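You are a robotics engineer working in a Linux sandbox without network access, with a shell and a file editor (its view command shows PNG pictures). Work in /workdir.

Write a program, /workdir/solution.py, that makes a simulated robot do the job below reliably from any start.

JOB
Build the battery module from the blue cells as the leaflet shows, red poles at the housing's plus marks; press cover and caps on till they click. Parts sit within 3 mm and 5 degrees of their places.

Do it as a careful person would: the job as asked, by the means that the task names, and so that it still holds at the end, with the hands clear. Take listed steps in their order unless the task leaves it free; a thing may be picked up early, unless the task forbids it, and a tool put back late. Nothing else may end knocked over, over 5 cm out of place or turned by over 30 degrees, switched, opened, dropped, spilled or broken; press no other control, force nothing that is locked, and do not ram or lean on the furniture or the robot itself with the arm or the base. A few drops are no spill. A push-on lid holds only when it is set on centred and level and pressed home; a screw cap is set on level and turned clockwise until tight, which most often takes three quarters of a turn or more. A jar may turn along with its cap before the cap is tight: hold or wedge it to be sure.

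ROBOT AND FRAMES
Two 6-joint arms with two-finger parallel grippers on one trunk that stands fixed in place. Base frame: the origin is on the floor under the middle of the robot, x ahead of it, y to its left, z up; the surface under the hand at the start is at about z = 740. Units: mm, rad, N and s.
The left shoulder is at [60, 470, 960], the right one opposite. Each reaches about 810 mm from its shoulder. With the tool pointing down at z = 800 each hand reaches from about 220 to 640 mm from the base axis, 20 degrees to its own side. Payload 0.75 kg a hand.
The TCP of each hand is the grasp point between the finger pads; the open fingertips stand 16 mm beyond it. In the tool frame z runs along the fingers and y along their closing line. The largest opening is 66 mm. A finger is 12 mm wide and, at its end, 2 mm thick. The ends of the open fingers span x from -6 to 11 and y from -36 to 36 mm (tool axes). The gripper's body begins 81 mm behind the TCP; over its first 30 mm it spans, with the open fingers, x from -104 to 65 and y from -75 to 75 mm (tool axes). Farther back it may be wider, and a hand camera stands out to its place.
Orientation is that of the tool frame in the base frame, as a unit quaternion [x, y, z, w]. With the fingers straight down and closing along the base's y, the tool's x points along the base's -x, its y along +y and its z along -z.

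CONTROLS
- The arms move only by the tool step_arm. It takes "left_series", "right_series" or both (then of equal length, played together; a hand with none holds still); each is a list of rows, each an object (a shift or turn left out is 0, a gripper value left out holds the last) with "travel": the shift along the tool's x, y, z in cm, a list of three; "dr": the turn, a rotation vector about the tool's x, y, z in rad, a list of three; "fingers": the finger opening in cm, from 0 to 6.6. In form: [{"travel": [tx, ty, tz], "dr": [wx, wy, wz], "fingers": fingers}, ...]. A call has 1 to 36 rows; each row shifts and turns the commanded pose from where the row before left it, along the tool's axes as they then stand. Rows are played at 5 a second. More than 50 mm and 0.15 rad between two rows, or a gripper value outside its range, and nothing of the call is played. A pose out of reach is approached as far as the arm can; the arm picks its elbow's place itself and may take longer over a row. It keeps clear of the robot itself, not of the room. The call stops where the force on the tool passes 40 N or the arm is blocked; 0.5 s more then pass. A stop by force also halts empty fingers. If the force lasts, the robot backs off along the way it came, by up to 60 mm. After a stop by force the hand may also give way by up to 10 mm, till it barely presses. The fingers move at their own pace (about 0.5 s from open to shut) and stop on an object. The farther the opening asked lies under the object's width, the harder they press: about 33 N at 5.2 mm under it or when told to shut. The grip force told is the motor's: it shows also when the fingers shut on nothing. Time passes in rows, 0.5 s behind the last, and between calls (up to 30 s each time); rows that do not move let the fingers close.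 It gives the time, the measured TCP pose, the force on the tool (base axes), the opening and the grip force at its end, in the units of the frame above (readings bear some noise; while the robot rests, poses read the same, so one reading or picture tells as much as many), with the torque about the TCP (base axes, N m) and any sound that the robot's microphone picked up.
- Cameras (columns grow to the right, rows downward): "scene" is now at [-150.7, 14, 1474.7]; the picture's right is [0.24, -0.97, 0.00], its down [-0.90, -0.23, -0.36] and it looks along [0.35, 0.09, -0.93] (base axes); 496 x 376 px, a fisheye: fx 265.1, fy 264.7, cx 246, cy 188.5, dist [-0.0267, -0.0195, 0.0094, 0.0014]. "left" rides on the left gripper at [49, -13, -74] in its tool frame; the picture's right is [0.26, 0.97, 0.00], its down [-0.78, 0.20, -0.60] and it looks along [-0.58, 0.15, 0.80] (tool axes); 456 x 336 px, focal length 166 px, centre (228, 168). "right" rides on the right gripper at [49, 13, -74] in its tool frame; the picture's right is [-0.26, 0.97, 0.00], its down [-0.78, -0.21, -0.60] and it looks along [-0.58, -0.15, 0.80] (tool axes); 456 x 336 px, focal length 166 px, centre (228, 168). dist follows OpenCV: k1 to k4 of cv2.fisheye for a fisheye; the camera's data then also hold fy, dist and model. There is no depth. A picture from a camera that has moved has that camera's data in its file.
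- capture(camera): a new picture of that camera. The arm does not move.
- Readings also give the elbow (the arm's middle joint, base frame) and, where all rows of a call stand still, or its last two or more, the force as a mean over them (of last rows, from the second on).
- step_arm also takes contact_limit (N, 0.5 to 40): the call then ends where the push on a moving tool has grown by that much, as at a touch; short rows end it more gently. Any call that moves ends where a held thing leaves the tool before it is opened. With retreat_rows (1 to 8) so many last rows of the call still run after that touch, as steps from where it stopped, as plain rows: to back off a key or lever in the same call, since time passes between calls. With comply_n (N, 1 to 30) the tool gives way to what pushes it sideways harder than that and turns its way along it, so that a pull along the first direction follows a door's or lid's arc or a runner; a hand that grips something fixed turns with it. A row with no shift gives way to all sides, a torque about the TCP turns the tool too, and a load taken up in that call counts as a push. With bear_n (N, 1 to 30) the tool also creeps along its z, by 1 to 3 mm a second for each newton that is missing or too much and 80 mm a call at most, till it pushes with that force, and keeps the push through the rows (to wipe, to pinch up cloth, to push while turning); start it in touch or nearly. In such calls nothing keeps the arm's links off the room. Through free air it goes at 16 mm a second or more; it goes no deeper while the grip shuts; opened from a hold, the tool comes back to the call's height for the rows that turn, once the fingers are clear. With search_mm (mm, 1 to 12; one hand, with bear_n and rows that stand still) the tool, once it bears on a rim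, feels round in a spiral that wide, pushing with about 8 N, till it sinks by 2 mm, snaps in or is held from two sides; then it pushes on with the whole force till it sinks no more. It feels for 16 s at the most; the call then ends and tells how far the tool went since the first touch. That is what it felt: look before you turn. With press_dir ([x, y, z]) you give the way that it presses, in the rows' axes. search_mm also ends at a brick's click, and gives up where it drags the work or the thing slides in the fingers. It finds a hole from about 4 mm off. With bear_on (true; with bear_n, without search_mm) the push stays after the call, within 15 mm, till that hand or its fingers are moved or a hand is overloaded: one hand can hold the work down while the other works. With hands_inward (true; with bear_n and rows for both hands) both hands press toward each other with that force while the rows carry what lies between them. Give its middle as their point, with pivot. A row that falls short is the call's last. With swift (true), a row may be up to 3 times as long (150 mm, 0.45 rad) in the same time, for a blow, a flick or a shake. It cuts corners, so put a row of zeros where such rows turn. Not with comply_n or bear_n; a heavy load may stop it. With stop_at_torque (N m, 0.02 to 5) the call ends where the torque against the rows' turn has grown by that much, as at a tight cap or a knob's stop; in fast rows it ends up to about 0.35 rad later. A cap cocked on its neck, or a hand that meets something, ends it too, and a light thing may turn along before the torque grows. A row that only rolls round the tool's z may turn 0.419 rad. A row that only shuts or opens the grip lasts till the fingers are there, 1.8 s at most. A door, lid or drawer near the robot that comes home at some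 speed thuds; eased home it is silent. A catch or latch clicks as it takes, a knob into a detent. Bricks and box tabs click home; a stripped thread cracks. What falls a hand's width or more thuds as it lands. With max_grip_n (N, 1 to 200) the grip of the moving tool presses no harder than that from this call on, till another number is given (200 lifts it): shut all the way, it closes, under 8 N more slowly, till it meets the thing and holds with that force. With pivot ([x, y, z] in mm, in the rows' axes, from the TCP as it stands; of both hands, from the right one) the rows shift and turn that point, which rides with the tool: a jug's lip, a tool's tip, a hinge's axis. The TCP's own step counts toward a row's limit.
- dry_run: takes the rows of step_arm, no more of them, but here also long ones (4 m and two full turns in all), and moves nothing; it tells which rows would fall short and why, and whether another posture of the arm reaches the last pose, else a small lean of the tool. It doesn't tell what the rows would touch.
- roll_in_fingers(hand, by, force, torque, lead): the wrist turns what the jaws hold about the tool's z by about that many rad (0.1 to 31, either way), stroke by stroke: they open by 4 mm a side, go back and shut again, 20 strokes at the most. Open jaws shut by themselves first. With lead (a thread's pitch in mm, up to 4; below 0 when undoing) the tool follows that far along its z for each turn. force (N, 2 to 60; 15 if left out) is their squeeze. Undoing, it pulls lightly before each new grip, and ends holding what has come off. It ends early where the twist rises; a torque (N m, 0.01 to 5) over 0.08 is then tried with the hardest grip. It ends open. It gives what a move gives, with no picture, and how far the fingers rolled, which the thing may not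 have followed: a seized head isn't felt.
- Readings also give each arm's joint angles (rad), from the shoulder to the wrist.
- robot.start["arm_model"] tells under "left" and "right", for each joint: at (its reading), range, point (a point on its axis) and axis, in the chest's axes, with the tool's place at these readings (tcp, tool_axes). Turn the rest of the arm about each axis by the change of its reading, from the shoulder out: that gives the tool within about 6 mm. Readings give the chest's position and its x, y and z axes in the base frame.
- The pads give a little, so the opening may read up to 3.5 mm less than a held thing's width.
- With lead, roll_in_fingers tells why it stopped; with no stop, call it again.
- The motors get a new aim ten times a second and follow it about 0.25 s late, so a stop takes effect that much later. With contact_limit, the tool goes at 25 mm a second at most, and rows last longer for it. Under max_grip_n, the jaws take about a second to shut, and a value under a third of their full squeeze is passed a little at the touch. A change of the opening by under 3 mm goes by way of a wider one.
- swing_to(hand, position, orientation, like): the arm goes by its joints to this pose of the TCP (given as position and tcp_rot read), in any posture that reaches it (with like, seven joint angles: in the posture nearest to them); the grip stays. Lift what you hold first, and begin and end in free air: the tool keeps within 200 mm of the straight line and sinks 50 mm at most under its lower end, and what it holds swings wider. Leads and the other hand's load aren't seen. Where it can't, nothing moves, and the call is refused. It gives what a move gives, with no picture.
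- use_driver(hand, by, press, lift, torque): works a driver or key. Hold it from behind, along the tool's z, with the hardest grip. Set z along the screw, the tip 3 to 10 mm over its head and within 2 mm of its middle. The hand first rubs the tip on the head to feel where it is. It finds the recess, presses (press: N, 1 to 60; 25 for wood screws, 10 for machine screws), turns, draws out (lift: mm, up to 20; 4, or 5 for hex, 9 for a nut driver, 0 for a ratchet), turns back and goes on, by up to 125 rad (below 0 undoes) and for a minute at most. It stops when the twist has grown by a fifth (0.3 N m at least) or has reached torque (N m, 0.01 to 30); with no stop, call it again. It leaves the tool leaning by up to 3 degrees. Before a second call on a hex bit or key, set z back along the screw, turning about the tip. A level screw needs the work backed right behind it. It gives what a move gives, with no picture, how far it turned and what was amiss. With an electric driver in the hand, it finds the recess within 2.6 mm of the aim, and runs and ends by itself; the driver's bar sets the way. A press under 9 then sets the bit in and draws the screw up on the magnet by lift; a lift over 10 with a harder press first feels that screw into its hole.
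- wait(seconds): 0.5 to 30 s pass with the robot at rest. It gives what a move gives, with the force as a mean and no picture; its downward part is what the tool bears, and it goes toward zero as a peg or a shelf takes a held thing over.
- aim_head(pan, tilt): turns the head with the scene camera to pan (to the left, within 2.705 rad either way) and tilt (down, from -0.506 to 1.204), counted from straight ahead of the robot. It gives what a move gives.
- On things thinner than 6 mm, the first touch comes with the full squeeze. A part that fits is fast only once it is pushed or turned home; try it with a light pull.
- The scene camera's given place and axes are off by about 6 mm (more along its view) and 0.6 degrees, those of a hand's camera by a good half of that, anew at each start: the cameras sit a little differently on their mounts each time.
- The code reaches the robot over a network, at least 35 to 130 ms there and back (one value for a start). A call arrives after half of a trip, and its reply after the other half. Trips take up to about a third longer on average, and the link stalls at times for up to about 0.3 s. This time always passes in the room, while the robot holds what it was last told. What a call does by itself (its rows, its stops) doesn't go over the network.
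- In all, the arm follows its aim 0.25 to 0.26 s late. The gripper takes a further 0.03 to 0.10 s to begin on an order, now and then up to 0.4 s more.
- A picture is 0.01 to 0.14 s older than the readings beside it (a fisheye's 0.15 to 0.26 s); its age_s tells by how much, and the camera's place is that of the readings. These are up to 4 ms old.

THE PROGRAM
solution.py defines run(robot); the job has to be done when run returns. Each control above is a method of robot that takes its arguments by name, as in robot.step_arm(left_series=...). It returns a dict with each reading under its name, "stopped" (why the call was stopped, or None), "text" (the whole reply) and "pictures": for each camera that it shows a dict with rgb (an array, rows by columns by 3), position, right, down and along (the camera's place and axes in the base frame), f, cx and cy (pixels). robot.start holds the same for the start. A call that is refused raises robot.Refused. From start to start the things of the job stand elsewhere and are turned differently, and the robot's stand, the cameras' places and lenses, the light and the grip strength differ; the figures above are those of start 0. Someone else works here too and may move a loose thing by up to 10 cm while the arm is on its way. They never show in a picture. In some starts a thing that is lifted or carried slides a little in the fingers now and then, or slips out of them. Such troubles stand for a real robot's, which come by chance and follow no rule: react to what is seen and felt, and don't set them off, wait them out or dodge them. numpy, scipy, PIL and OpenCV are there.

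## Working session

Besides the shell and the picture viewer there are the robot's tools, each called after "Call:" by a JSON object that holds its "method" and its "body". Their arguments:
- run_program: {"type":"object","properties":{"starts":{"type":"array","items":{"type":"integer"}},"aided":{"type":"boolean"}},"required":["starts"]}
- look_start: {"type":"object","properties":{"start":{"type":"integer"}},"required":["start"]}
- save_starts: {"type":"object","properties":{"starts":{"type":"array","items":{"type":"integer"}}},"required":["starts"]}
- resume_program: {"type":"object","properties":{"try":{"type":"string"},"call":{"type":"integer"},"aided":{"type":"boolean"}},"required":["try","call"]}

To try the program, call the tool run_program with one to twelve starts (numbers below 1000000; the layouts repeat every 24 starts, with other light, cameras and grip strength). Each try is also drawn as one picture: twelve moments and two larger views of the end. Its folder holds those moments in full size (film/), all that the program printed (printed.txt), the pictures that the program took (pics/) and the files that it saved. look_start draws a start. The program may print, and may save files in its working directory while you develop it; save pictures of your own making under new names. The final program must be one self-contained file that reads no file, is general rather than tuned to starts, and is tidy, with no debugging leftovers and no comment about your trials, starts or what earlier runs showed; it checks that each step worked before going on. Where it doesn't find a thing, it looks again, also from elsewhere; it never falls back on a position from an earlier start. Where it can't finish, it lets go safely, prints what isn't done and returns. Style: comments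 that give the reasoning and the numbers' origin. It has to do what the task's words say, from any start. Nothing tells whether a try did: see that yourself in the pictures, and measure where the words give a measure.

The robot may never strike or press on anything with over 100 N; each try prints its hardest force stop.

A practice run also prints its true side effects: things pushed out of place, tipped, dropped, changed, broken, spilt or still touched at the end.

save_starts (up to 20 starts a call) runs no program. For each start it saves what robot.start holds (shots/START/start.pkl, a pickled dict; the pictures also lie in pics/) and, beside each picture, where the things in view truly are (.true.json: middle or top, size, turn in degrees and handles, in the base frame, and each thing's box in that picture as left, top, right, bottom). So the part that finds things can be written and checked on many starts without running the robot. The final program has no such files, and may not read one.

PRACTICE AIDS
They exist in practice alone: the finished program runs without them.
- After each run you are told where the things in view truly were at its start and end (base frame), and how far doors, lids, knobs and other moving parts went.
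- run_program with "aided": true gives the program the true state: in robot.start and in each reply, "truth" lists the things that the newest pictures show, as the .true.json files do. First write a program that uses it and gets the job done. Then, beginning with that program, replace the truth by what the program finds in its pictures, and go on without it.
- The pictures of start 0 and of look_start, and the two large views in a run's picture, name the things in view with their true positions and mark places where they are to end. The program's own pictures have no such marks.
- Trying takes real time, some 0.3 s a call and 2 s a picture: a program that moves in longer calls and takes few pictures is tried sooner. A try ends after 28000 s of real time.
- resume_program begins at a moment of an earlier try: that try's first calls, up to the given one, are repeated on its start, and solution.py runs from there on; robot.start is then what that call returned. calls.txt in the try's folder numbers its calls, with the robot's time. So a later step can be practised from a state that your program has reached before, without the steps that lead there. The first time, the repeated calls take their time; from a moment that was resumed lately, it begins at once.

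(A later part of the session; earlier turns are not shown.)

```bash
cd /workdir; cat src/a_geometry.py src/b_shapes.py
```

```text
"""Builds the battery module as its leaflet shows.

Every part is described by a few convex solids. The program finds those solids in the pictures and fits them, together
with the errors of the arms and cameras, in one Kalman filter. A planner picks a grasp that works both where a part lies
and where it belongs, with stops on the mat where no single grasp does. Units: mm, rad, N; poses are 4 x 4 matrices.
"""
from copy import deepcopy
from dataclasses import dataclass, field, replace
from functools import cached_property
from itertools import product

import cv2
import numpy as np
from scipy.spatial import ConvexHull
from scipy.spatial.transform import Rotation

TABLE = 740.0
SIDES = ("left", "right")
X, Y, Z = np.eye(3)
DEG = np.pi / 180


class Setback(Exception):
    """A step did not work out; the part is looked for again and the step is repeated."""


# ---------------------------------------------------------------------------------------------------------------- poses

def frame(rot=np.eye(3), pos=(0, 0, 0)):
    rot, pos = np.asarray(rot), np.asarray(pos, float)
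    pose = np.zeros(np.broadcast_shapes(rot.shape[:-2], pos.shape[:-1]) + (4, 4))
    pose[..., :3, :3], pose[..., :3, 3], pose[..., 3, 3] = rot, pos, 1
    return pose


def shift(pos):
    return frame(pos=pos)


def turn(axis, angle):
    vectors = np.multiply.outer(angle, axis)
    return frame(Rotation.from_rotvec(vectors.reshape(-1, 3)).as_matrix().reshape(vectors.shape + (3,)))


def inv(pose):
    rot = pose[..., :3, :3].swapaxes(-1, -2)
    return frame(rot, -(rot @ pose[..., :3, 3:])[..., 0])


def apply(pose, points):
    return points @ pose[..., :3, :3].swapaxes(-1, -2) + pose[..., None, :3, 3]


def twist(step):
    """The pose for six numbers: a shift and a rotation vector."""
    step = np.array(step, float)
    return frame(Rotation.from_rotvec(step[..., 3:]).as_matrix(), step[..., :3])


def untwist(pose):
    return np.concatenate([pose[..., :3, 3], Rotation.from_matrix(pose[..., :3, :3]).as_rotvec()], -1)


def adjoint(pose):
    """Carries a small twist from the pose's own axes into those that the pose is given in."""
    rot = pose[:3, :3]
    return np.block([[rot, np.cross(pose[:3, 3], rot.T).T], [np.zeros((3, 3)), rot]])


def spread(mm, degrees):
    """Six standard deviations from one or three for the shift and one or three for the turn."""
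    return np.r_[np.ones(3) * mm, np.ones(3) * degrees * DEG]


def unit(vectors):
    return vectors / (np.linalg.norm(vectors, axis=-1, keepdims=True) + 1e-12)


def grid(*axes):
    return np.stack(np.meshgrid(*axes, indexing="ij"), -1).reshape(-1, len(axes)).astype(float)


def ramp(value, none, full):
    return np.clip((value - none) / (full - none), 0, 1)


def both(value):
    return -value, value


# ------------------------------------------------------------------------------------------------------- arm kinematics
# Lengths and joint ranges are those of robot.start["arm_model"]. The left arm's three roll joints count the other way
# round; the program flips them when it reads them, so that one set of formulas serves both arms.

SHOULDER = {"left": np.array([60.0, 470, 960]), "right": np.array([60.0, -470, 960])}
UPPER_ARM = np.array([59.5, 0, 300])
FOREARM = 300.0
HAND = 199.75
LINKS = (np.zeros(3), np.zeros(3), UPPER_ARM, FOREARM * Z, np.zeros(3), np.zeros(3))
AXES = (Z, Y, Y, Z, Y, Z)
DOWN = turn(Y, np.pi)


def read_joints(reply, side):
    sense = -1 if side == "left" else 1
    return np.delete(reply[side + "_joint angles"], 2) * np.array([sense, 1, 1, sense, 1, sense])


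def chain(joints):
    """The frames of the six joints and of the tool, seen from the shoulder."""
    frames = [np.eye(4)]
    for link, axis, angle in zip(LINKS, AXES, np.moveaxis(joints, -1, 0)):
        frames.append(frames[-1] @ shift(link) @ turn(axis, angle))
    return frames[1:] + [frames[-1] @ shift(HAND * Z)]


def jacobian(joints):
    """The tool's twist, in its own axes, for a turn of each joint."""
    *frames, tool = chain(joints)
    return np.array([adjoint(inv(tool) @ joint)[:, 3:] @ axis for joint, axis in zip(frames, AXES)]).T


def solve_joints(tool):
    """Joint angles for tool poses seen from the shoulder: elbow up, wrist bent downward.

    A pose out of reach gives a straight elbow, which strain() rules out.
    """
    wrist = tool[..., :3, 3] - HAND * tool[..., :3, 2]
    upper, kink = np.linalg.norm(UPPER_ARM), np.arctan2(UPPER_ARM[0], UPPER_ARM[2])
    bend = np.arccos(np.clip(((wrist ** 2).sum(-1) - upper ** 2 - FOREARM ** 2) / (2 * upper * FOREARM), -1, 1))
    swing = np.arctan2(wrist[..., 1], wrist[..., 0])
    lean = (np.arctan2(np.hypot(wrist[..., 0], wrist[..., 1]), wrist[..., 2])
            - np.arctan2(FOREARM * np.sin(bend), upper + FOREARM * np.cos(bend)))
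    rest = turn(Y, -lean - bend) @ turn(Z, -swing) @ tool
    return np.stack([swing, lean - kink, bend + kink, np.arctan2(rest[..., 1, 2], rest[..., 0, 2]),
                     np.arccos(np.clip(rest[..., 2, 2], -1, 1)), np.arctan2(rest[..., 2, 1], -rest[..., 2, 0])], -1)


def strain(joints):
    """0 for an easy posture, 1 at the border of the usable ones.

    The borders are the joints' ranges, and a nearly straight elbow or wrist, where the arm follows its rows badly.
    """
    low = np.array([-2.0, -1.7, 0.5, -2.95, 0.25, -2.95])
    high = np.array([2.0, 1.217, 2.9, 2.95, 2.13, 2.95])
    margin = np.array([0.2, 0.1, 0.45, 0.3, 0.35, 0.2])
    return np.maximum(1 - np.minimum(joints - low, high - joints) / margin, 0).max(-1)


# --------------------------------------------------------------------------------------------------------------- shapes

UNKNOWN, MAT, BLUE, RED, BLACK, GREY, WHITE, COPPER, YELLOW, PRINT, FINGER, HOLE = range(12)
OUTLOOKS = unit(np.array([way for way in grid(*[np.arange(-5, 6, 2)] * 3) if abs(way).max() == 5]))


def disc(x, y, radius, heights, corners=12):
    """A prism that stands in for a cylinder; its corners lie as far outside the circle as its sides lie inside."""
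    angles = np.arange(corners) * 2 * np.pi / corners
    radius = radius * 2 / (1 + np.cos(np.pi / corners))
    return np.array([(x + radius * np.cos(a), y + radius * np.sin(a), z) for z in heights for a in angles])


class Shape:
    """Convex solids, each given by its corners and its paint. Solids painted HOLE are cut out of the first one."""

    def __init__(self, solids):
        self.solids = [corners for corners, _ in solids]
        self.paints = np.array([paint for _, paint in solids])
        edges, planes, triangles = [], [], []
        for corners, paint in solids:
            hull = ConvexHull(corners)
            normals = hull.equations[:, :3]
            for face, (triangle, neighbours) in enumerate(zip(hull.simplices, hull.neighbors)):
                triangles.append((corners[triangle], normals[face], paint))
                edges += [corners[np.delete(triangle, k)] for k, other in enumerate(neighbours)
                          if other > face and normals[face] @ normals[other] < 0.9995]
            planes.append(hull.equations[np.unique(hull.equations.round(4), axis=0, return_index=True)[1]])
        self.edges = np.array(edges)
        self.planes = np.array([np.resize(p, (max(map(len, planes)), 4)) for p in planes], np.float32)
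        self.centres = np.array([(c.min(0) + c.max(0)) / 2 for c in self.solids])
        self.radii = np.array([np.linalg.norm(c - m, axis=1).max() for c, m in zip(self.solids, self.centres)])
        self.corners = np.vstack(self.solids)
        self.middle = (self.corners.min(0) + self.corners.max(0)) / 2
        self.radius = np.linalg.norm(self.corners - self.middle, axis=1).max()
        self.strew_spots(*map(np.array, zip(*triangles)))

    def strew_spots(self, triangles, normals, paints, count=500):
        """Spots spread evenly over the surface, and from which of the OUTLOOKS the shape itself leaves each in view."""
        sides = triangles[:, 1:] - triangles[:, :1]
        areas = np.linalg.norm(np.cross(sides[:, 0], sides[:, 1]), axis=1) / 2
        index = np.arange(count)
        face = np.searchsorted(np.cumsum(areas), (index + 0.5) / count * areas.sum())
        weights = np.outer(index, (0.7549, 0.5698)) % 1        # a low-discrepancy sequence leaves no clumps
        weights = np.where(weights.sum(1, keepdims=True) > 1, 1 - weights, weights)
        spots = triangles[face, 0] + np.einsum("nk,nkc->nc", weights, sides[face])
        in_view = np.array([abs(self.cast(eye, unit(spots - eye))[0] - np.linalg.norm(spots - eye, axis=1)) < 0.05
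                            for eye in self.middle + 6 * self.radius * OUTLOOKS])
        outer = in_view.any(0) & (paints[face] != HOLE)
        self.spots, self.normals, self.spot_paints = spots[outer], normals[face[outer]], paints[face[outer]]
        self.in_view, self.spot_area = in_view[:, outer], areas.sum() / count

    def cast(self, eye, rays):
        """Distance, paint and normal where each unit ray from the eye meets the shape."""
        depth, paint, normal = np.full(len(rays), np.inf), np.zeros(len(rays), int), np.zeros((len(rays), 3))
        towards = self.centres - eye
        along = rays @ towards.T
        ray, solid = np.nonzero((along ** 2 > (towards ** 2).sum(1) - self.radii ** 2) & (along > -self.radii))
        planes, each = self.planes[solid], np.arange(len(ray))
        slope = (planes[..., :3] @ rays[ray, :, None].astype(np.float32))[..., 0]
        slope[np.abs(slope) < 1e-9] = 1e-9
        meet = -(self.planes @ np.append(eye, 1).astype(np.float32))[solid] / slope
        way_in, way_out = np.where(slope < 0, meet, -np.inf).argmax(1), np.where(slope > 0, meet, np.inf).argmin(1)
        enter, leave, facing = meet[each, way_in], meet[each, way_out], planes[each, way_in, :3]
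        hit = (enter < leave) & (enter > 0)
        bore = hit & (self.paints[solid] == HOLE)
        if bore.any():
            through = np.full(len(rays), -1)
            through[ray[bore]] = each[bore]
            hole = through[ray]
            cut = (solid == 0) & (hole >= 0) & (enter >= enter[hole]) & (enter < leave[hole])
            enter[cut], facing[cut] = leave[hole[cut]], -planes[hole[cut], way_out[hole[cut]], :3]
            hit &= (enter < leave) & ~bore
        order = each[hit][np.argsort(-enter[hit])]      # the nearest solid is written last
        depth[ray[order]], paint[ray[order]], normal[ray[order]] = enter[order], self.paints[solid[order]], facing[order]
        return depth, paint, normal


def cast(scene, rays):
    """Like Shape.cast, for a list of (shape, pose seen from the camera)."""
    depth, paint, normal = np.full(len(rays), np.inf), np.zeros(len(rays), int), np.zeros((len(rays), 3))
    for shape, pose in scene:
        middle = pose[:3, :3] @ shape.middle + pose[:3, 3]
        clear = middle @ middle - shape.radius ** 2
        near = np.flatnonzero(rays @ middle > (np.sqrt(clear) if clear > 0 else -np.inf))
        if len(near):
            distance, colour, facing = shape.cast(inv(pose)[:3, 3], rays[near] @ pose[:3, :3])
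            front = distance < depth[near]
            near = near[front]
            depth[near], paint[near], normal[near] = distance[front], colour[front], facing[front] @ pose[:3, :3].T
    return depth, paint, normal


# All sizes below were measured on close-up pictures. A part's origin is the middle of its underside; built in, its x
# runs along the row of cells from the plus end to the minus end, and its -y faces the marks on the housing's front.

PITCH = 30.0
SLOTS = (np.arange(6) - 2.5) * PITCH
POLE = 16.0             # the two rows of studs lie this far from the middle line
END_STUD = 105.0
PEG = 75.0              # the cover clicks onto two pegs of the carrier
FLOOR = 4.0             # of the housing
CELL_HEIGHT = 90.0


def cell_solids():
    solids = [(grid(both(12.45), both(28), (0, 89.7)), BLUE),
              (grid(both(8.4), (-28.1, -27), (67.5, 85.6)), RED),
              (grid((12, 12.55), both(22.2), (34, 64.7)), GREY)]
    for sign, pad, collar in ((-1, RED, GREY), (1, BLACK, COPPER)):
        solids += [(grid(both(12.1), (sign * 4.2, sign * 27.9), (89.5, 90.2)), pad),
                   (disc(0, sign * POLE, 5.6, (90, 94.7)), collar), (disc(0, sign * POLE, 2.4, (94, 101), 8), GREY)]
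    return solids


def housing_solids():
    solids = [(grid(both(90), both(32), (0, FLOOR)), BLACK), (grid(both(140), both(54.5), (-6, 0)), GREY)]
    for sign in both(1):
        solids += [(grid(both(118.5), (sign * 30, sign * 32.2), (0, 49)), BLACK),
                   (grid((sign * 90, sign * 118.5), both(29.9), (0, 94)), GREY),
                   (grid((sign * 118, sign * 132), both(24.6), (0, 16.5)), YELLOW)]
        solids += [(grid((sign * 94, sign * 118), (y * 33, y * 46.3), (0, 17)), YELLOW) for y in both(1)]
    solids += [(grid((x - 0.55, x + 0.55), both(31), (0, 48.8)), BLACK) for x in SLOTS[1:] - PITCH / 2]
    solids += [(disc(x, 30, 12.3, (-32.3, -31))[:, [0, 2, 1]], GREY if slot % 2 else RED)
               for slot, x in enumerate(SLOTS)]
    return solids


def carrier_solids():
    solids = [(grid(both(118.8), both(29.2), (0, 3.8)), WHITE)]
    solids += [(disc(x, y, 6.7, (-0.01, 3.81)), HOLE) for x in SLOTS for y in both(POLE)]
    for sign, mark in ((-1, RED), (1, BLACK)):
        solids += [(disc(sign * END_STUD, 14, 10.6, (3.5, 3.9)), mark),
                   (disc(sign * END_STUD, -POLE, 6.8, (3.5, 4.6)), GREY),
                   (disc(sign * END_STUD, -POLE, 2.4, (4, 18), 8), GREY),
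                   (disc(sign * PEG, 0, 2.2, (3.5, 9), 8), WHITE)]
    return solids


def strap_solids(paint):
    return [(grid(both(22.4), both(6.4), (0, 2)), paint), (grid(both(4.3), both(6.4), (1.9, 10.2)), paint),
            *[(disc(x, 0, 3.3, (-0.01, 2.01)), HOLE) for x in both(PITCH / 2)]]


def cover_solids():
    solids = [(grid(both(83.1), both(29.1), (13.5, 16)), COPPER)]
    for sign in both(1):
        warning = [(sign * x, sign * y, z) for x, y in ((22.7, -18), (57.3, -18), (40, 13.2)) for z in (15, 16.1)]
        solids += [(grid(both(83.1), (sign * 26.6, sign * 29.1), (0, 13.6)), COPPER), (np.array(warning), YELLOW)]
    return solids


def cap_solids(paint):
    return [(disc(0, 0, 7.75, (0, 19.6), 16), paint)]


def tray_solids():
    solids = [(grid(both(114.4), both(114.4), (0, 6)), GREY)]
    for x, y, sign in grid((-85, 0, 85), both(70), both(1)):
        solids += [(grid((x + sign * 14, x + sign * 17), (y - 33, y + 33), (5, 25.7)), GREY),
                   (grid((x - 17, x + 17), (y + sign * 30, y + sign * 33), (5, 25.7)), GREY)]
    return solids


def rack_solids():
    return [(grid(both(90), (36.5, 40.4), (0, 3.5)), GREY),
            *[(grid((x - 4.8, x + 4.8), both(40), (0, 11.5)), GREY) for x in both(90)]]


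def leaflet_solids():
    return [(np.array([(x, y, z) for x in both(210) for y, z in ((-94, 0), (54, 266), (96, 0))], float), PRINT)]


def bin_solids():
    profile = ((65, -98, 0), (75, -117, 45), (75, -117, 68), (75, -65, 125), (75, 117, 125), (68, 113, 0))
    return [(np.array([(sign * x, y, z) for x, y, z in profile for sign in both(1)], float), PRINT)]


def finger_solids(sign):
    """One finger as its camera sees it, in the tool's axes with the jaws shut; the second solid is a generous mask."""
    blade = [(8.5, 0.1, 16.3), (8.5, 0.6, 16.3), (-1.5, 0.1, 16.3), (-1.5, 0.6, 16.3), (-27.5, 7.2, -56),
             (20, 7.2, -56), (17.7, 22.5, -31), (-19, 22.5, -31), (20, 22.5, -56), (-27, 22.5, -56)]
    root = [(x, y, z) for x in (-27, 22) for y, z in ((10, -28), (30, -31), (50, -44), (70, -62), (5, -66))]
    return [(np.array(corners, float) * (1, sign, 1), FINGER) for corners in (blade, root)]


FINGERS = [Shape(finger_solids(sign)) for sign in both(1)]


@dataclass(eq=False)
class Kind:
    name: str
    shape: Shape
    paint: int                                      # what it mostly looks like
    rests: list = field(default_factory=lambda: [np.eye(4)])       # the ways it can lie, the usual ones first
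    usual: int = 1                                  # how many of these are usual
    count: int = 1
    mass: float = 0.0                               # kg, where the arm notices it
    lookalikes: list = ()                           # changes of pose that only small details give away; first, none
    holes: np.ndarray = None                        # where studs pass through it
    studs: np.ndarray = None

    def resting(self, rest, place, yaw):
        """Poses of the part lying that way with its middle over the given places."""
        anchor = rest[..., :3, :3] @ self.shape.middle
        anchor[..., 2] = (rest[..., 2, :3] @ self.shape.corners.T).min(-1)
        return shift(place) @ turn(Z, yaw) @ shift(-anchor) @ rest


def tipped(axis, *degrees):
    return [turn(axis, angle * DEG) for angle in degrees]


FLIPS = tipped(X, 0, 180) + tipped(Y, 180) + tipped(Z, 180)
HOUSING = Kind("housing", Shape(housing_solids()), BLACK)
TRAY = Kind("tray", Shape(tray_solids()), GREY)
RACK = Kind("rack", Shape(rack_solids()), GREY)
LEAFLET = Kind("leaflet", Shape(leaflet_solids()), PRINT)
BIN = Kind("bin", Shape(bin_solids()), PRINT)
CLIPBOARD = Kind("clipboard", Shape([(grid(both(114), both(160), (0, 5)), PRINT)]), PRINT)
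CELL = Kind("cell", Shape(cell_solids()), BLUE, tipped(Y, 0, 90, -90, 45, -45) + tipped(X, 90, -90), 5, 6, 0.48,
            [shift(CELL_HEIGHT / 2 * Z) @ flip @ shift(-CELL_HEIGHT / 2 * Z) for flip in FLIPS],
            studs=grid([0], both(POLE), [96]))
CARRIER = Kind("carrier", Shape(carrier_solids()), WHITE, tipped(X, 0, 163),      # on its back it rests on its studs
               lookalikes=[shift((x, 0, 1.9)) @ flip @ shift(-1.9 * Z) for x in (0, -PITCH, PITCH) for flip in FLIPS],
               holes=grid(SLOTS, both(POLE), [2]),
               studs=np.r_[grid(both(END_STUD), [-POLE], [10]), grid(both(PEG), [0], [8])])
COVER = Kind("cover", Shape(cover_solids()), COPPER, tipped(X, 0, 180), holes=grid(both(PEG), [0], [10]))
STRAP_HOLES = grid(both(PITCH / 2), [0], [1])
STRAP_RESTS = tipped(X, 0, 90) + tipped(Y, 156)     # on its back a strap rests on the hump and one end
COPPER_STRAP = Kind("copper strap", Shape(strap_solids(COPPER)), COPPER, STRAP_RESTS, 1, 5, holes=STRAP_HOLES)
SILVER_STRAP = Kind("silver strap", Shape(strap_solids(GREY)), GREY, STRAP_RESTS, 1, 2, holes=STRAP_HOLES)
RED_CAP = Kind("red cap", Shape(cap_solids(RED)), RED, tipped(X, 0, 90), holes=np.array([10 * Z]))
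BLACK_CAP = Kind("black cap", Shape(cap_solids(BLACK)), BLACK, tipped(X, 0, 90), holes=np.array([10 * Z]))
FIXTURES = (HOUSING, TRAY, RACK, LEAFLET, BIN, CLIPBOARD)
PARTS = (CELL, CARRIER, COVER, COPPER_STRAP, RED_CAP, SILVER_STRAP, BLACK_CAP)
SMALL = (COPPER_STRAP, SILVER_STRAP, RED_CAP, BLACK_CAP)
```

```bash
cd /workdir; cat src/e_plans.py
```

```text
# ------------------------------------------------------------------------------------------------------------- planning

TIP = np.array([3.5, 0, 16.3])      # midway between the fingertips, in the tool's axes
HOVER = 45.0                        # a grasp is looked at from this far above, and a part is lifted as far
HOPELESS = 100.0                    # costs from here on mean too little room or reach
DARING = 150.0                      # up to here it is only the margins that are used up: worth a try if all else fails
STOP_COST = 3.0                     # what putting a part down on the way is worth avoiding
LAST_RESORT = 25.0                  # the cost of putting it down anywhere, in the hope that it then lies better

BODY = np.vstack([grid(both(17), np.linspace(-75, 75, 13), (-73, -98)),          # the bar that the fingers slide on
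                  grid((45, 63), both(24), (-79, -100)),                         # the two cameras
                  grid((-45, -72, -95, -118), both(22), (-92, -137)),
                  disc(0, 0, 36, (-135, -170, -200, -235), 6)])                 # the wrist


def hand_points(*gaps):
    """Points on the outside of the hand with the fingers at these gaps; the fingers taper toward their tips."""
    back, across, outer, sign, gap = grid((0, 4, 8, 13, 19, 26, 34, 44, 56, 70), (-1, 0, 1), (0, 1), both(1), gaps).T
    thickness = np.where(outer, np.minimum(2.5 + 0.44 * back, 24), 0.1 * back)
    fingers = np.c_[TIP[0] + across * np.minimum(5.5 + 0.38 * back, 29), sign * (gap / 2 + thickness), TIP[2] - back]
    return np.vstack([fingers, BODY]).astype(np.float32)


@dataclass(eq=False)
class Grasps:
    """Grasps of one width. Rough ones hold a part well enough to move it on the mat, but not to build it in."""
    poses: np.ndarray           # of the tool, in the part's axes
    costs: np.ndarray
    width: float
    opening: float
    rough: bool = False

    def only(self, chosen):
        return replace(self, poses=self.poses[chosen], costs=self.costs[chosen])


def pinches(tips, yaws, leans, width, opening, cost=0.0, rolls=(0,), rough=False):
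    """Grasps with the fingertips at given points of the part, the hand leaning about the closing line.

    A leaning or rolled hand dips one corner of its fingertips, so it is set higher by as much. The more it leans, the
    farther it reaches past the point, or it would hold a small part by the very edge of its pads.
    """
    index, yaw, lean, roll = grid(range(len(tips)), yaws, np.union1d(leans, np.negative(leans)), rolls).T
    tips = np.array(tips, float)[index.astype(int)]
    tips[:, 2] += 5 * np.abs(np.sin(lean * DEG)) + width / 2 * np.abs(np.sin(roll * DEG))
    poses = (shift(tips) @ turn(Z, yaw * DEG) @ shift(np.outer(-4 * np.sin(lean * DEG), X)) @ turn(X, roll * DEG)
             @ turn(Y, lean * DEG) @ DOWN @ shift(-TIP))
    return Grasps(poses, cost + (lean / 40) ** 2 + (tips[:, 0] / 50) ** 2 + (roll / 12) ** 2, width, opening, rough)


LEANS = (0, 12, 22, 30, 38, 45, 55, 65)
OVERTURNED = (135, 145, 160, 180)
SKEW = np.add.outer((0, 180), (-14, -7, 0, 7, 14)).ravel()
STRAP_GRASPS = [pinches([(0, 0, 1.5)], (0, 180), LEANS, 12.8, 22), pinches([(0, 0, 3.5)], (90, 270), LEANS, 8.6, 15, 0.7)]
CAP_GRASPS = [pinches([(0, 0, 6)], range(0, 360, 20), LEANS[::2], 15.5, 26)]
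GRASPS = {CELL: [pinches([(0, 0, 71)], (0, 180), LEANS + (75,), 56, 66),
                 pinches([(-5, 0, 79), (5, 0, 79)], (0, 180), LEANS, 56, 66, 1.5),
                 pinches([(0, 0, 71)], (90, 270), LEANS[:6], 25, 36, 0.5),
                 pinches(grid([0], [0], (25, 45, 65)), SKEW, range(0, 180, 10), 57, 66, 3, (-14, -7, 0, 7, 14), True)],
          CARRIER: [pinches(grid((-60, -30, 0, 30, 60), [0], [0.8]), (0, 180), LEANS[:4], 58.4, 66),
                    pinches(grid(range(-90, 91, 15), [0], [0.8]), SKEW, LEANS[:6], 59, 66, 3, rough=True),
                    pinches(grid(range(-60, 61, 30), [0], [5]), SKEW, OVERTURNED, 59, 66, rough=True)],
          COVER: [pinches(grid((-50, -25, 0, 25, 50), [0], [4]), (0, 180), LEANS[:5], 58.2, 66),
                  pinches(grid(range(-60, 61, 15), [0], [4]), SKEW, LEANS[:6], 59, 66, 3, (-7, 0, 7), True),
                  pinches(grid(range(-60, 61, 30), [0], [9]), SKEW, OVERTURNED, 59, 66, rough=True)],
          COPPER_STRAP: STRAP_GRASPS, SILVER_STRAP: STRAP_GRASPS, RED_CAP: CAP_GRASPS, BLACK_CAP: CAP_GRASPS}
FROM_ANY_SIDE = pinches([(0, 0, 3.3)], range(0, 360, 6), range(0, 61, 3), 15, 25, 3, np.linspace(-27, 27, 9), True)


def grasps_of(part):
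    """Those of its kind. A small part can also be pinched roughly, however it lies, wherever the fingers pass it."""
    if part.kind not in SMALL:
        return GRASPS[part.kind]
    tools = shift((*part.middle[:2], apply(part.pose, part.kind.shape.corners)[:, 2].min())) @ FROM_ANY_SIDE.poses
    fingertips = apply(tools, hand_points(FROM_ANY_SIDE.opening)[:48])
    passing = (Relief([part]).height(fingertips, 2) < fingertips[..., 2] + 1).all(1)
    return GRASPS[part.kind] + [replace(FROM_ANY_SIDE, poses=inv(part.pose) @ tools).only(passing)]


def effort(world, relief, side, grasps, poses, lift=HOVER):
    """The cost of holding a part by each grasp (rows) at each pose (columns), with room to rise from there."""
    tools = (poses @ grasps.poses[:, None]).reshape(-1, 4, 4)
    hard = np.maximum(strain(world.joints(side, tools)), strain(world.joints(side, shift(lift * Z) @ tools)))
    hard += 10 * ramp(np.abs(tools[:, 2, 1]), 0.4, 1)       # one finger much above the other can't pass the part
    points = hand_points(grasps.width, grasps.opening)
    back = TIP[2] - points[:, 2]                            # farther back the points are sparser and less well known
    needed, wanted = 0.06 * back - 1, 5 + 0.15 * back
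    worst, mean = np.ones((2, len(tools)))
    reached = np.flatnonzero(hard < 1.3)
    for batch in np.array_split(reached, len(reached) // 1000 + 1):
        room = relief.clearance(apply(tools[batch].astype(np.float32), points))
        tight = np.clip((wanted - room) / (wanted - needed), 0, 2)
        worst[batch], mean[batch] = tight.max(1), (tight ** 2).mean(1)
    beyond = np.maximum(hard, worst)
    costs = 2 * hard ** 2 + 8 * worst ** 6 + 10 * mean + HOPELESS * beyond * (beyond >= 1)
    for mishap in world.mishaps:        # within about 30 mm and 40 degrees of one, something else is tried first
        costs += 5 * ramp(np.linalg.norm((tools - mishap)[:, :3] * (30, 30, 30, 1), axis=(1, 2)), 40, 15)
    return costs.reshape(len(grasps.poses), len(poses)) + grasps.costs[:, None] / 2


def free_places(world, relief, kind, count, tilt=0):
    """Random poses, tilted by up to so many degrees, in which a part could be put down with 8 mm to spare all round."""
    rests = np.array([kind.rests[k] for k in ((0, 0, 1, 2) if kind is CELL else (0,))] * count)[:count]
    random, middle = world.rng.uniform, world.housing.middle[1]
    yaws, spins = random(0, 2 * np.pi, (2, count))
    places = random((200, middle - 450, TABLE), (650, middle + 450, TABLE), (count, 3))
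    poses = kind.resting(turn(X, random(0, tilt * DEG, count)) @ turn(Z, spins) @ rests, places, yaws)
    spots = apply(poses, kind.shape.spots[::6])
    return poses[(world.on_mat(spots, 12) & (relief.height(spots, 8) == TABLE)).all(1)]


@dataclass
class Leg:
    """One pick and one place: in the module (home), at a stop on the mat, or else wherever there is room."""
    cost: float
    part: Thing
    side: str
    grasp: Grasps
    home: bool
    stop: np.ndarray = None


def plan(world, part, goals, lift, later=None, stops=(1500, 6000)):
    """The first leg of the cheapest way to bring a part to one of the goals, trying so many stops on the mat.

    With later, the relief as it will be when the part's turn comes, the leg only takes it to a better place to wait.
    """
    relief, holds, picks = world.relief(part), [], []
    spots = apply(part.pose, part.kind.shape.spots)
    buried = 30 * np.mean(relief.height(spots) > spots[:, 2].max() + 1)
    for grasps in grasps_of(part):
        for side in SIDES:
            costs = effort(world, relief, side, grasps, part.pose[None])[:, 0] + buried
            best = np.argsort(costs)[:8 if grasps.rough else None]      # of the many rough grasps, a few will do
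            holds, picks = holds + [(side, grasps.only(best))], np.r_[picks, costs[best]]
    rows = [(side, grasps.only([k])) for side, grasps in holds for k in range(len(grasps.poses))]

    def table(relief, poses, rise=HOVER):
        return np.vstack([effort(world, relief, side, grasps, poses, rise) for side, grasps in holds])

    home = table(relief, goals, lift).min(1) + [HOPELESS * grasp.rough for _, grasp in rows]
    onward, via = np.full(len(rows), HOPELESS) if later else np.minimum(home, LAST_RESORT), [None] * len(rows)
    for count, enough in zip(stops, (STOP_COST + 4, LAST_RESORT)):
        if (picks + onward).min() < enough:
            break
        places = free_places(world, later or relief, part.kind, count)
        at_stop = table(later or relief, places)
        for _ in range(3):
            through = at_stop + (at_stop + np.minimum(home, onward)[:, None]).min(0) + STOP_COST
            for row in np.flatnonzero(through.min(1, initial=np.inf) < onward):
                onward[row], via[row] = through[row].min(), places[through[row].argmin()]
    row = (picks + onward).argmin()
    return Leg(picks[row] + onward[row], part, *rows[row], onward[row] == home[row], via[row])


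def route(world, side, start, end, points):
    """Joint angles from one posture to another. Both ends are raised until the points on the tool pass freely."""
    relief = world.relief()

    def raised(joints):
        """The tool straight above, leaning outward as far as the arm's reach demands."""
        tool = world.tool(side, joints)
        axis = unit(np.cross(tool[:3, 3] - SHOULDER[side], Z))
        postures = [joints]
        for height in (40, 80, 130, 190):
            options = world.joints(side, shift(tool[:3, 3] + height * Z) @ turn(axis, np.arange(0, 50, 4) * DEG)
                                   @ frame(tool[:3, :3]))
            usable = (strain(options) < 0.9) & (np.abs(options - postures[-1]).max(1) < 1.2)
            if usable.any():
                postures.append(options[usable.argmax()])
        return postures

    def through(postures):
        return np.vstack([postures[0]] + [np.linspace(a, b, int(np.abs(b - a).max() / 0.04) + 2)[1:]
                                          for a, b in zip(postures, postures[1:])])

    def cost(path):
        room = relief.clearance(apply(world.tool(side, path).astype(np.float32), points)).min(1)
        return 0.02 * len(path) + (ramp(room, 30, 0) ** 2).sum() + 20 * (room < 0).sum()

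    up, down = raised(start), raised(end)
    return min((through(up[:a + 1] + down[b::-1]) for a in range(len(up)) for b in range(len(down))), key=cost)
```

```bash
cd /workdir; cat src/g_job.py
```

```text
# ------------------------------------------------------------------------------------------------------------- the job

def hand_pose(side, x, y, z, yaw, lean):
    """A pose given for the left hand, mirrored for the right one."""
    sign = 1 if side == "left" else -1
    return shift((x, sign * y, z)) @ turn(Z, sign * yaw * DEG) @ turn(Y, -lean * DEG) @ DOWN


PARKED = (220, 560, 1080, 30, 0)
# Views that between them show the whole mat from two sides or more, and turn every joint so that its zero can be told.
TOUR = ((370, 140, 980, -15, 8), (330, 110, 970, -125, -5), (470, 250, 980, -90, 10), (520, 110, 980, -50, 28),
        (600, 230, 1020, -15, 22), (560, 330, 1020, 110, -8), (540, 450, 1020, 0, 0), (350, 400, 990, 20, -12),
        (300, 300, 990, -140, -15))
FINGERTIPS = TIP + grid([0], both(10), [0])
VIEWS = pinches([(0, 0, 0)], range(0, 360, 30), (0, 15, 30, 45), 66, 66)
VIEWS.poses = VIEWS.poses @ shift((40, 0, -170))    # from there the spot shows well clear of the fingers
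CAPS = (RED_CAP, BLACK_CAP)
PRESSED = (COVER,) + CAPS
RUN_UP = 15.0           # joints stick in short moves, so a part is lined up while it comes down this far


@dataclass(eq=False)
class Step:
    """One part of the leaflet, at its place in the housing's axes."""
    kind: Kind
    place: tuple
    yaws: tuple                 # degrees; all of these are right
    entry: float                # how far above its place it first meets the module
    part: Thing = None

    @property
    def lift(self):
        return 112 if self.kind is CELL else self.entry + RUN_UP    # a cell has to pass over the studs of the others

    @property
    def marks(self):
        """The points by which the part's place is judged."""
        return self.kind.studs if self.kind is CELL else self.kind.holes


def leaflet():
    """Cells 1, 3 and 5 red pole forward, 2, 4 and 6 the other way; the straps then join all six in a row."""
    steps = [Step(CELL, (SLOTS[slot], 0, FLOOR), (180 * (slot % 2),), 45) for slot in (0, 2, 4, 1, 3, 5)]
    steps.append(Step(CARRIER, (0, 0, 94), (0,), 11))
    steps += [Step(COPPER_STRAP, (x, POLE, 98.7), (0, 180), 6.5) for x in (-60, 0, 60)]
    steps += [Step(COPPER_STRAP, (x, -POLE, 98.7), (0, 180), 6.5) for x in both(30)]
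    steps += [Step(SILVER_STRAP, (x, -POLE, 98.7), (0, 180), 13.5) for x in both(90)]
    steps.append(Step(COVER, (0, 0, 98), (0, 180), 10))
    return steps + [Step(kind, (x, -POLE, 100.7), tuple(range(0, 360, 20)), 11.5)
                    for kind, x in zip(CAPS, both(END_STUD))]


def squared(kind, pose):
    """A part's pose in the tool once the jaws have shut: they turn its nearest pair of faces flat against them."""
    closing = pose[1, :3]
    faces = np.eye(3)[np.abs(closing).argmax()]
    if kind in CAPS and not faces[2]:
        faces = unit(closing * (1, 1, 0))
    normal = pose[:3, :3] @ faces * np.sign(faces @ closing)
    pose = shift(TIP) @ twist(np.r_[0, 0, 0, unit(np.cross(normal, Y)) * np.arccos(min(normal[1], 1))]) @ shift(-TIP) @ pose
    return shift(-apply(pose, kind.shape.middle[None])[0, 1] * Y) @ pose


class Job:
    def __init__(self, robot):
        self.robot, self.world, self.palette = robot, World(), Palette()
        self.arms = {side: Arm(robot, self.world, side) for side in SIDES}
        self.steps = leaflet()
        self.lost = []          # kinds of parts that went astray, each with the spot where it was last known

    # ---- looking

    def park(self, side):
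        arm, pose = self.arms[side], hand_pose(side, *PARKED)
        if np.abs(arm.off(pose, FINGERTIPS)).max() > 40:
            arm.travel(pose)

    def use(self, side):
        """Only one arm is over the table at a time."""
        self.park(SIDES[side == "left"])
        return self.arms[side]

    def overview(self):
        for side in SIDES:
            self.park(side)
        picture = Picture("scene", self.robot.capture(camera="scene")["pictures"]["scene"], self.palette, None)
        self.world.place_camera(picture)
        return picture

    def tour(self):
        for side in SIDES:
            arm = self.use(side)
            for view in TOUR:
                arm.travel(hand_pose(side, *view), 66)
                yield arm.capture()

    def look_round(self, spot):
        """Pictures of a spot from up to three sides, by the hand that gets there best."""
        relief, place = self.world.relief(), shift((*spot[:2], np.clip(spot[2], TABLE + 20, TABLE + 70)))
        costs = {side: effort(self.world, relief, side, VIEWS, place[None], 0).reshape(3, -1) for side in SIDES}
        side = min(SIDES, key=lambda side: np.minimum(costs[side].min(1), 20).sum())
        for poses, sector in zip(VIEWS.poses.reshape(3, -1, 4, 4), costs[side]):
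            if sector.min() < HOPELESS:
                self.use(side).travel(place @ poses[sector.argmin()], 66)
                yield self.arms[side].capture()

    def observed(self, pictures):
        pictures = list(pictures)
        for picture in pictures:
            self.world.observe(picture)
        return pictures

    def find_missing(self, kinds, pictures, near=None):
        """Finds missing parts in the pictures. What these bear out only weakly is looked at from close by."""
        world = self.world
        for _ in range(3):
            known = world.things.copy()
            world.find_parts(pictures, kinds, near=near, unusual=True)
            doubtful = [part for part in world.things if part not in known and world.presence(part, pictures) < 0.5]
            for part in doubtful:
                close = self.observed(self.look_round(part.middle))
                note("DOUBT", part.kind.name, part.middle, world.presence(part, pictures), world.presence(part, close))
                world.weed_out([part], close)
                pictures = pictures + close
            if all(part in world.things for part in doubtful):
                return

    def survey(self):
        self.robot.aim_head(pan=0.05, tilt=0.85)
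        picture = self.overview()
        self.world.find_station(picture)
        pictures = [picture, *self.tour()]
        self.world.take_stock(pictures)
        self.find_missing(PARTS, pictures)

    def search(self, kind, spot=None):
        """Looks for missing parts of a kind: round the spot where one was last, then over the whole mat."""
        pictures = []
        if spot is not None and self.world.missing(kind):
            pictures = self.observed(self.look_round(spot))
            self.find_missing([kind], pictures, (spot, 150))
        if self.world.missing(kind):
            self.find_missing([kind], pictures + self.observed(self.tour()))

    def look(self, arm, part):
        """Measures a part, and all else in view, with the hand's camera. Returns whether the part is there."""
        return self.world.measure(part, arm.capture())

    def lose(self, part, spot, why):
        self.world.things.remove(part)
        self.lost.append((part.kind, spot))
        raise Setback(f"the {part.kind.name} {why}")

    # ---- where parts belong

    def places(self, step):
        """The poses at which a step's part may end, fitted to the studs as they truly stand."""
        housing, pose = self.world.housing.pose, shift(step.place)
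        if step.kind is not CELL:
            studs = np.vstack([apply(inv(housing) @ done.part.pose, done.kind.studs)[:, :2]
                               for done in self.steps if done.part and done.kind.studs is not None] + [np.zeros(2)])
            holes = step.kind.holes[:, :2]
            misses = studs[None] - (holes + step.place[:2])[:, None]
            misses = misses[np.arange(len(holes)), np.linalg.norm(misses, axis=2).argmin(1)]
            if np.abs(misses).max() < 6:
                rows = np.vstack([[(1, 0, -y), (0, 1, x)] for x, y in holes])
                x, y, yaw = np.linalg.lstsq(rows, misses.ravel(), rcond=None)[0]
                pose = pose @ shift((x, y, 0)) @ turn(Z, yaw)
        return housing @ pose @ turn(Z, np.array(step.yaws) * DEG)

    def misfit(self, step, pose):
        """Below 1 where a part at this pose sits in its place. One that rests on a stud or rim is 4 mm higher or more."""
        misses = np.abs(apply(pose, step.marks) - apply(self.places(step), step.marks)) / (3.5, 3.5, 3)
        return max(misses.max((1, 2)).min(), np.arccos(min(pose[2, 2], 1)) / (10 * DEG))

    def on_module(self, part):
        return (np.abs(apply(inv(self.world.housing.pose), part.middle[None])[0, :2]) < (125, 38)).all()

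    # ---- handling

    def pick(self, leg):
        arm, part, grasp = self.use(leg.side), leg.part, leg.grasp.poses[0]
        planned = part.pose @ grasp
        arm.travel(shift(HOVER * Z) @ planned, leg.grasp.opening)
        if not self.look(arm, part):
            self.lose(part, planned[:3, 3], "is not where it was")
        if np.abs(apply(part.pose @ grasp, FINGERTIPS) - apply(planned, FINGERTIPS)).max() > 7:
            raise Setback(f"the {part.kind.name} lies otherwise than was thought")
        # The fingertips had better graze the mat than miss the edge of a thin part.
        target, allowance = part.pose @ grasp, -0.7 * Z
        for height in (HOVER - RUN_UP, RUN_UP, RUN_UP):
            arm.lower(shift(allowance) @ target, height, GENTLE)
            miss = arm.off(target, TIP[None])[0]
            if np.abs(miss[:2]).max() < 2.2 and miss[2] < (0.8 if part.kind is CARRIER else 2):
                break
            allowance = allowance - np.clip(miss, -4, 4) / 2
        if np.abs(miss).max() > 4.5:
            raise Setback(f"the fingers don't get down to the {part.kind.name}")
        arm.grip(0)
        if not 0.45 * leg.grasp.width < arm.gap < leg.grasp.width + 6:
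            missed = f"the fingers shut to {arm.gap:.1f} mm, not on the {part.kind.name}"
            arm.grip(leg.grasp.opening)
            raise Setback(missed)
        part.pose, part.hand, arm.held = squared(part.kind, inv(arm.tool) @ part.pose), arm.side, part
        self.world.doubt(part, spread((1, 0.5, 1), (1.5, 3, 1.5)))
        arm.rise(HOVER)
        self.check_hold(arm)
        return arm

    def check_hold(self, arm):
        """Measures anew how the part sits in the fingers, since it may slide at any time."""
        if arm.gap < 4 or not self.look(arm, arm.held):
            raise Setback(f"the {arm.held.kind.name} doesn't sit in the hand as it should")

    def holding(self, arm):
        return Grasps(inv(arm.held.pose)[None], np.zeros(1), arm.gap, min(arm.gap + 9, 66))

    def easiest(self, arm, poses, lift=HOVER):
        """Which of the poses the held part is best brought to, and at what cost."""
        costs = effort(self.world, self.world.relief(), arm.side, self.holding(arm), poses, lift)[0]
        return costs.argmin(), costs.min()

    def let_go(self, arm):
        """Opens the fingers, rises, and looks at the part where it stays."""
        part, opening = arm.held, self.holding(arm).opening
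        part.pose, part.hand, arm.held = arm.tool @ part.pose, None, None
        self.world.doubt(part, spread(1, 1.5))
        arm.grip(opening)
        arm.rise(HOVER)
        if not self.look(arm, part):
            self.lose(part, part.middle, "did not stay where it was put")

    def put_down(self, arm, stop=None):
        """Sets the held part on the mat: at the planned stop, or else as nearly upright as the hand can hold it."""
        part = arm.held
        for tilt in (0, 20, 40, 60, 90, 180):
            if stop is None or self.easiest(arm, stop[None])[1] >= HOPELESS:
                stops = free_places(self.world, self.world.relief(), part.kind, 6000, tilt)
                stop = stops[self.easiest(arm, stops)[0]]
        arm.travel(shift(HOVER * Z) @ stop @ inv(part.pose))
        self.look(arm, part)
        arm.lower(shift(-Z) @ stop @ inv(part.pose), HOVER - RUN_UP, 2 * CREEP)
        self.let_go(arm)

    def build_in(self, arm, step):
        part = arm.held
        choice, cost = self.easiest(arm, self.places(step), step.lift)
        if cost >= DARING:
            raise Setback(f"the {part.kind.name} can't be built in as it is held")

        def above(height):
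            return shift(height * Z) @ self.places(step)[choice] @ inv(part.pose)

        def height():
            return arm.off(above(0), apply(part.pose, step.marks))[:, 2].mean()

        arm.travel(above(step.lift))
        if step.kind is CELL:
            self.check_hold(arm)
            arm.move(arm.line(above(step.lift - 6), above(step.entry + RUN_UP)))
        # A cell first goes only 12 mm into its slot: if it lands on the rim instead, it pushes with about 10 N.
        depth = step.entry - 12 if step.kind is CELL else -2
        arm.sounds = ""
        for attempt in range(5):
            self.check_hold(arm)
            arm.lower(above(depth), step.entry + 3 - depth, CREEP)
            note("down", arm.off(above(max(depth, 0)), apply(part.pose, step.marks)).mean(0))
            if attempt and height() > max(depth, 0) + 3 and "snap" not in arm.sounds:
                arm.feel_for_hole()
                note("searched", arm.off(above(max(depth, 0)), apply(part.pose, step.marks)).mean(0))
            if step.kind is CELL and height() < step.entry - 5:
                arm.play(arm.line(above(-2)), GENTLE)
                if height() > 2.5:
                    arm.press(10)
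                note("down", arm.off(above(0), apply(part.pose, step.marks)).mean(0))
            for force in (10, 18, 26) if step.kind in PRESSED else ():
                if "snap" not in arm.sounds and height() < step.entry - 3:
                    arm.press(force)
                    note("pressed", force, arm.off(above(0), apply(part.pose, step.marks)).mean(0))
            if "snap" in arm.sounds and step.kind in PRESSED:
                break
            self.check_hold(arm)
            note("held misfit", self.misfit(step, arm.tool @ part.pose))
            # A cell that is nearly down slides the rest of the way by its own weight.
            if self.misfit(step, arm.tool @ part.pose) < (2.5 if step.kind is CELL else 1) and step.kind not in PRESSED:
                break
            arm.rise(step.entry + RUN_UP - height())
        else:
            if step.kind in CAPS:       # both ends look alike, so it may well be upside down
                part.pose = part.pose @ shift(2 * step.kind.shape.middle) @ turn(X, np.pi)
            raise Setback(f"the {part.kind.name} does not go into its place")
        self.let_go(arm)
        note("misfit", self.misfit(step, part.pose), untwist(inv(self.places(step)[choice]) @ part.pose)[:3])
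        if self.misfit(step, part.pose) >= 1 and step.kind not in PRESSED:
            raise Setback(f"the {part.kind.name} does not sit in its place")
        step.part, part.built_in = part, True
        if step.kind not in PRESSED:
            self.world.tie(part, self.world.housing, self.places(step)[choice], spread((1.5, 1.5, 0.4), (0.4, 0.4, 2)))

    def recover(self):
        """Brings the hands into a known state, empty and clear of everything, and finds what went astray."""
        for arm in self.arms.values():
            if arm.held and arm.gap < 4:
                self.world.things.remove(arm.held)
                self.lost.append((arm.held.kind, arm.tool[:3, 3] * (1, 1, 0)))
                arm.held = None
            if arm.held:
                self.put_down(arm)
        while self.lost:
            self.search(*self.lost.pop())

    def attempt(self, action, *arguments, tries=16):
        """Repeats an action until it tells that it is through."""
        for _ in range(tries):
            try:
                self.recover()
                if action(*arguments):
                    return True
            except Setback as setback:
                print("Setback:", setback)
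                self.world.mishaps += [arm.tool for arm in self.arms.values()]
        return False

    # ---- the order of work

    def make_room(self, part):
        """Moves a part that the finished module would shut in, while the housing is still empty."""
        world = self.world
        if part not in world.things:
            return True
        others = [thing for thing in world.things if thing is not part]
        module = [Thing(step.kind, self.places(step)[0], None) for step in self.steps]
        later = Relief([thing for thing in others if thing.kind not in (CELL, CARRIER)] + module)
        if min(effort(world, later, side, grasps, part.pose[None]).min()
               for side in SIDES for grasps in GRASPS[part.kind] if not grasps.rough) < 6:
            return True
        step = next(step for step in self.steps if step.kind is part.kind)
        leg = plan(world, part, self.places(step), step.lift, Relief(others + module))
        note("ROOM", leg)
        if leg.cost < DARING and leg.stop is not None:
            self.put_down(self.pick(leg), leg.stop)
        return True

    def advance(self, step):
        """Takes a part one leg nearer to the step's place. Returns whether it is there."""
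        def loose():
            return [part for part in self.world.all_of(step.kind) if not part.built_in]

        if not loose():
            self.search(step.kind)
        if not loose():
            raise Setback(f"no {step.kind.name} is to be seen")
        parts = [part for part in loose() if self.on_module(part)][:1] or loose()
        goals = self.places(step)
        part = min(parts, key=lambda part: plan(self.world, part, goals, step.lift, stops=()).cost)
        leg = plan(self.world, part, goals, step.lift)
        note("LEG", leg)
        if leg.cost >= DARING:
            self.lose(leg.part, leg.part.middle, "can't be reached")
        arm = self.pick(leg)
        if leg.home:
            self.build_in(arm, step)
        else:
            self.put_down(arm, leg.stop)
        return step.part is not None

    def build(self):
        self.survey()
        for kind in (CARRIER, COVER) + SMALL:
            for part in self.world.all_of(kind):
                self.attempt(self.make_room, part, tries=3)
        for step in self.steps:
            if not self.attempt(self.advance, step):
                return


def run(robot):
    job = Job(robot)
    job.build()
    job.attempt(lambda: True, tries=2)
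    for side in SIDES:
        job.park(side)
    undone = [step.kind.name for step in job.steps if not step.part]
    print("Not done: " + ", ".join(undone) if undone else "The module is built.")
```

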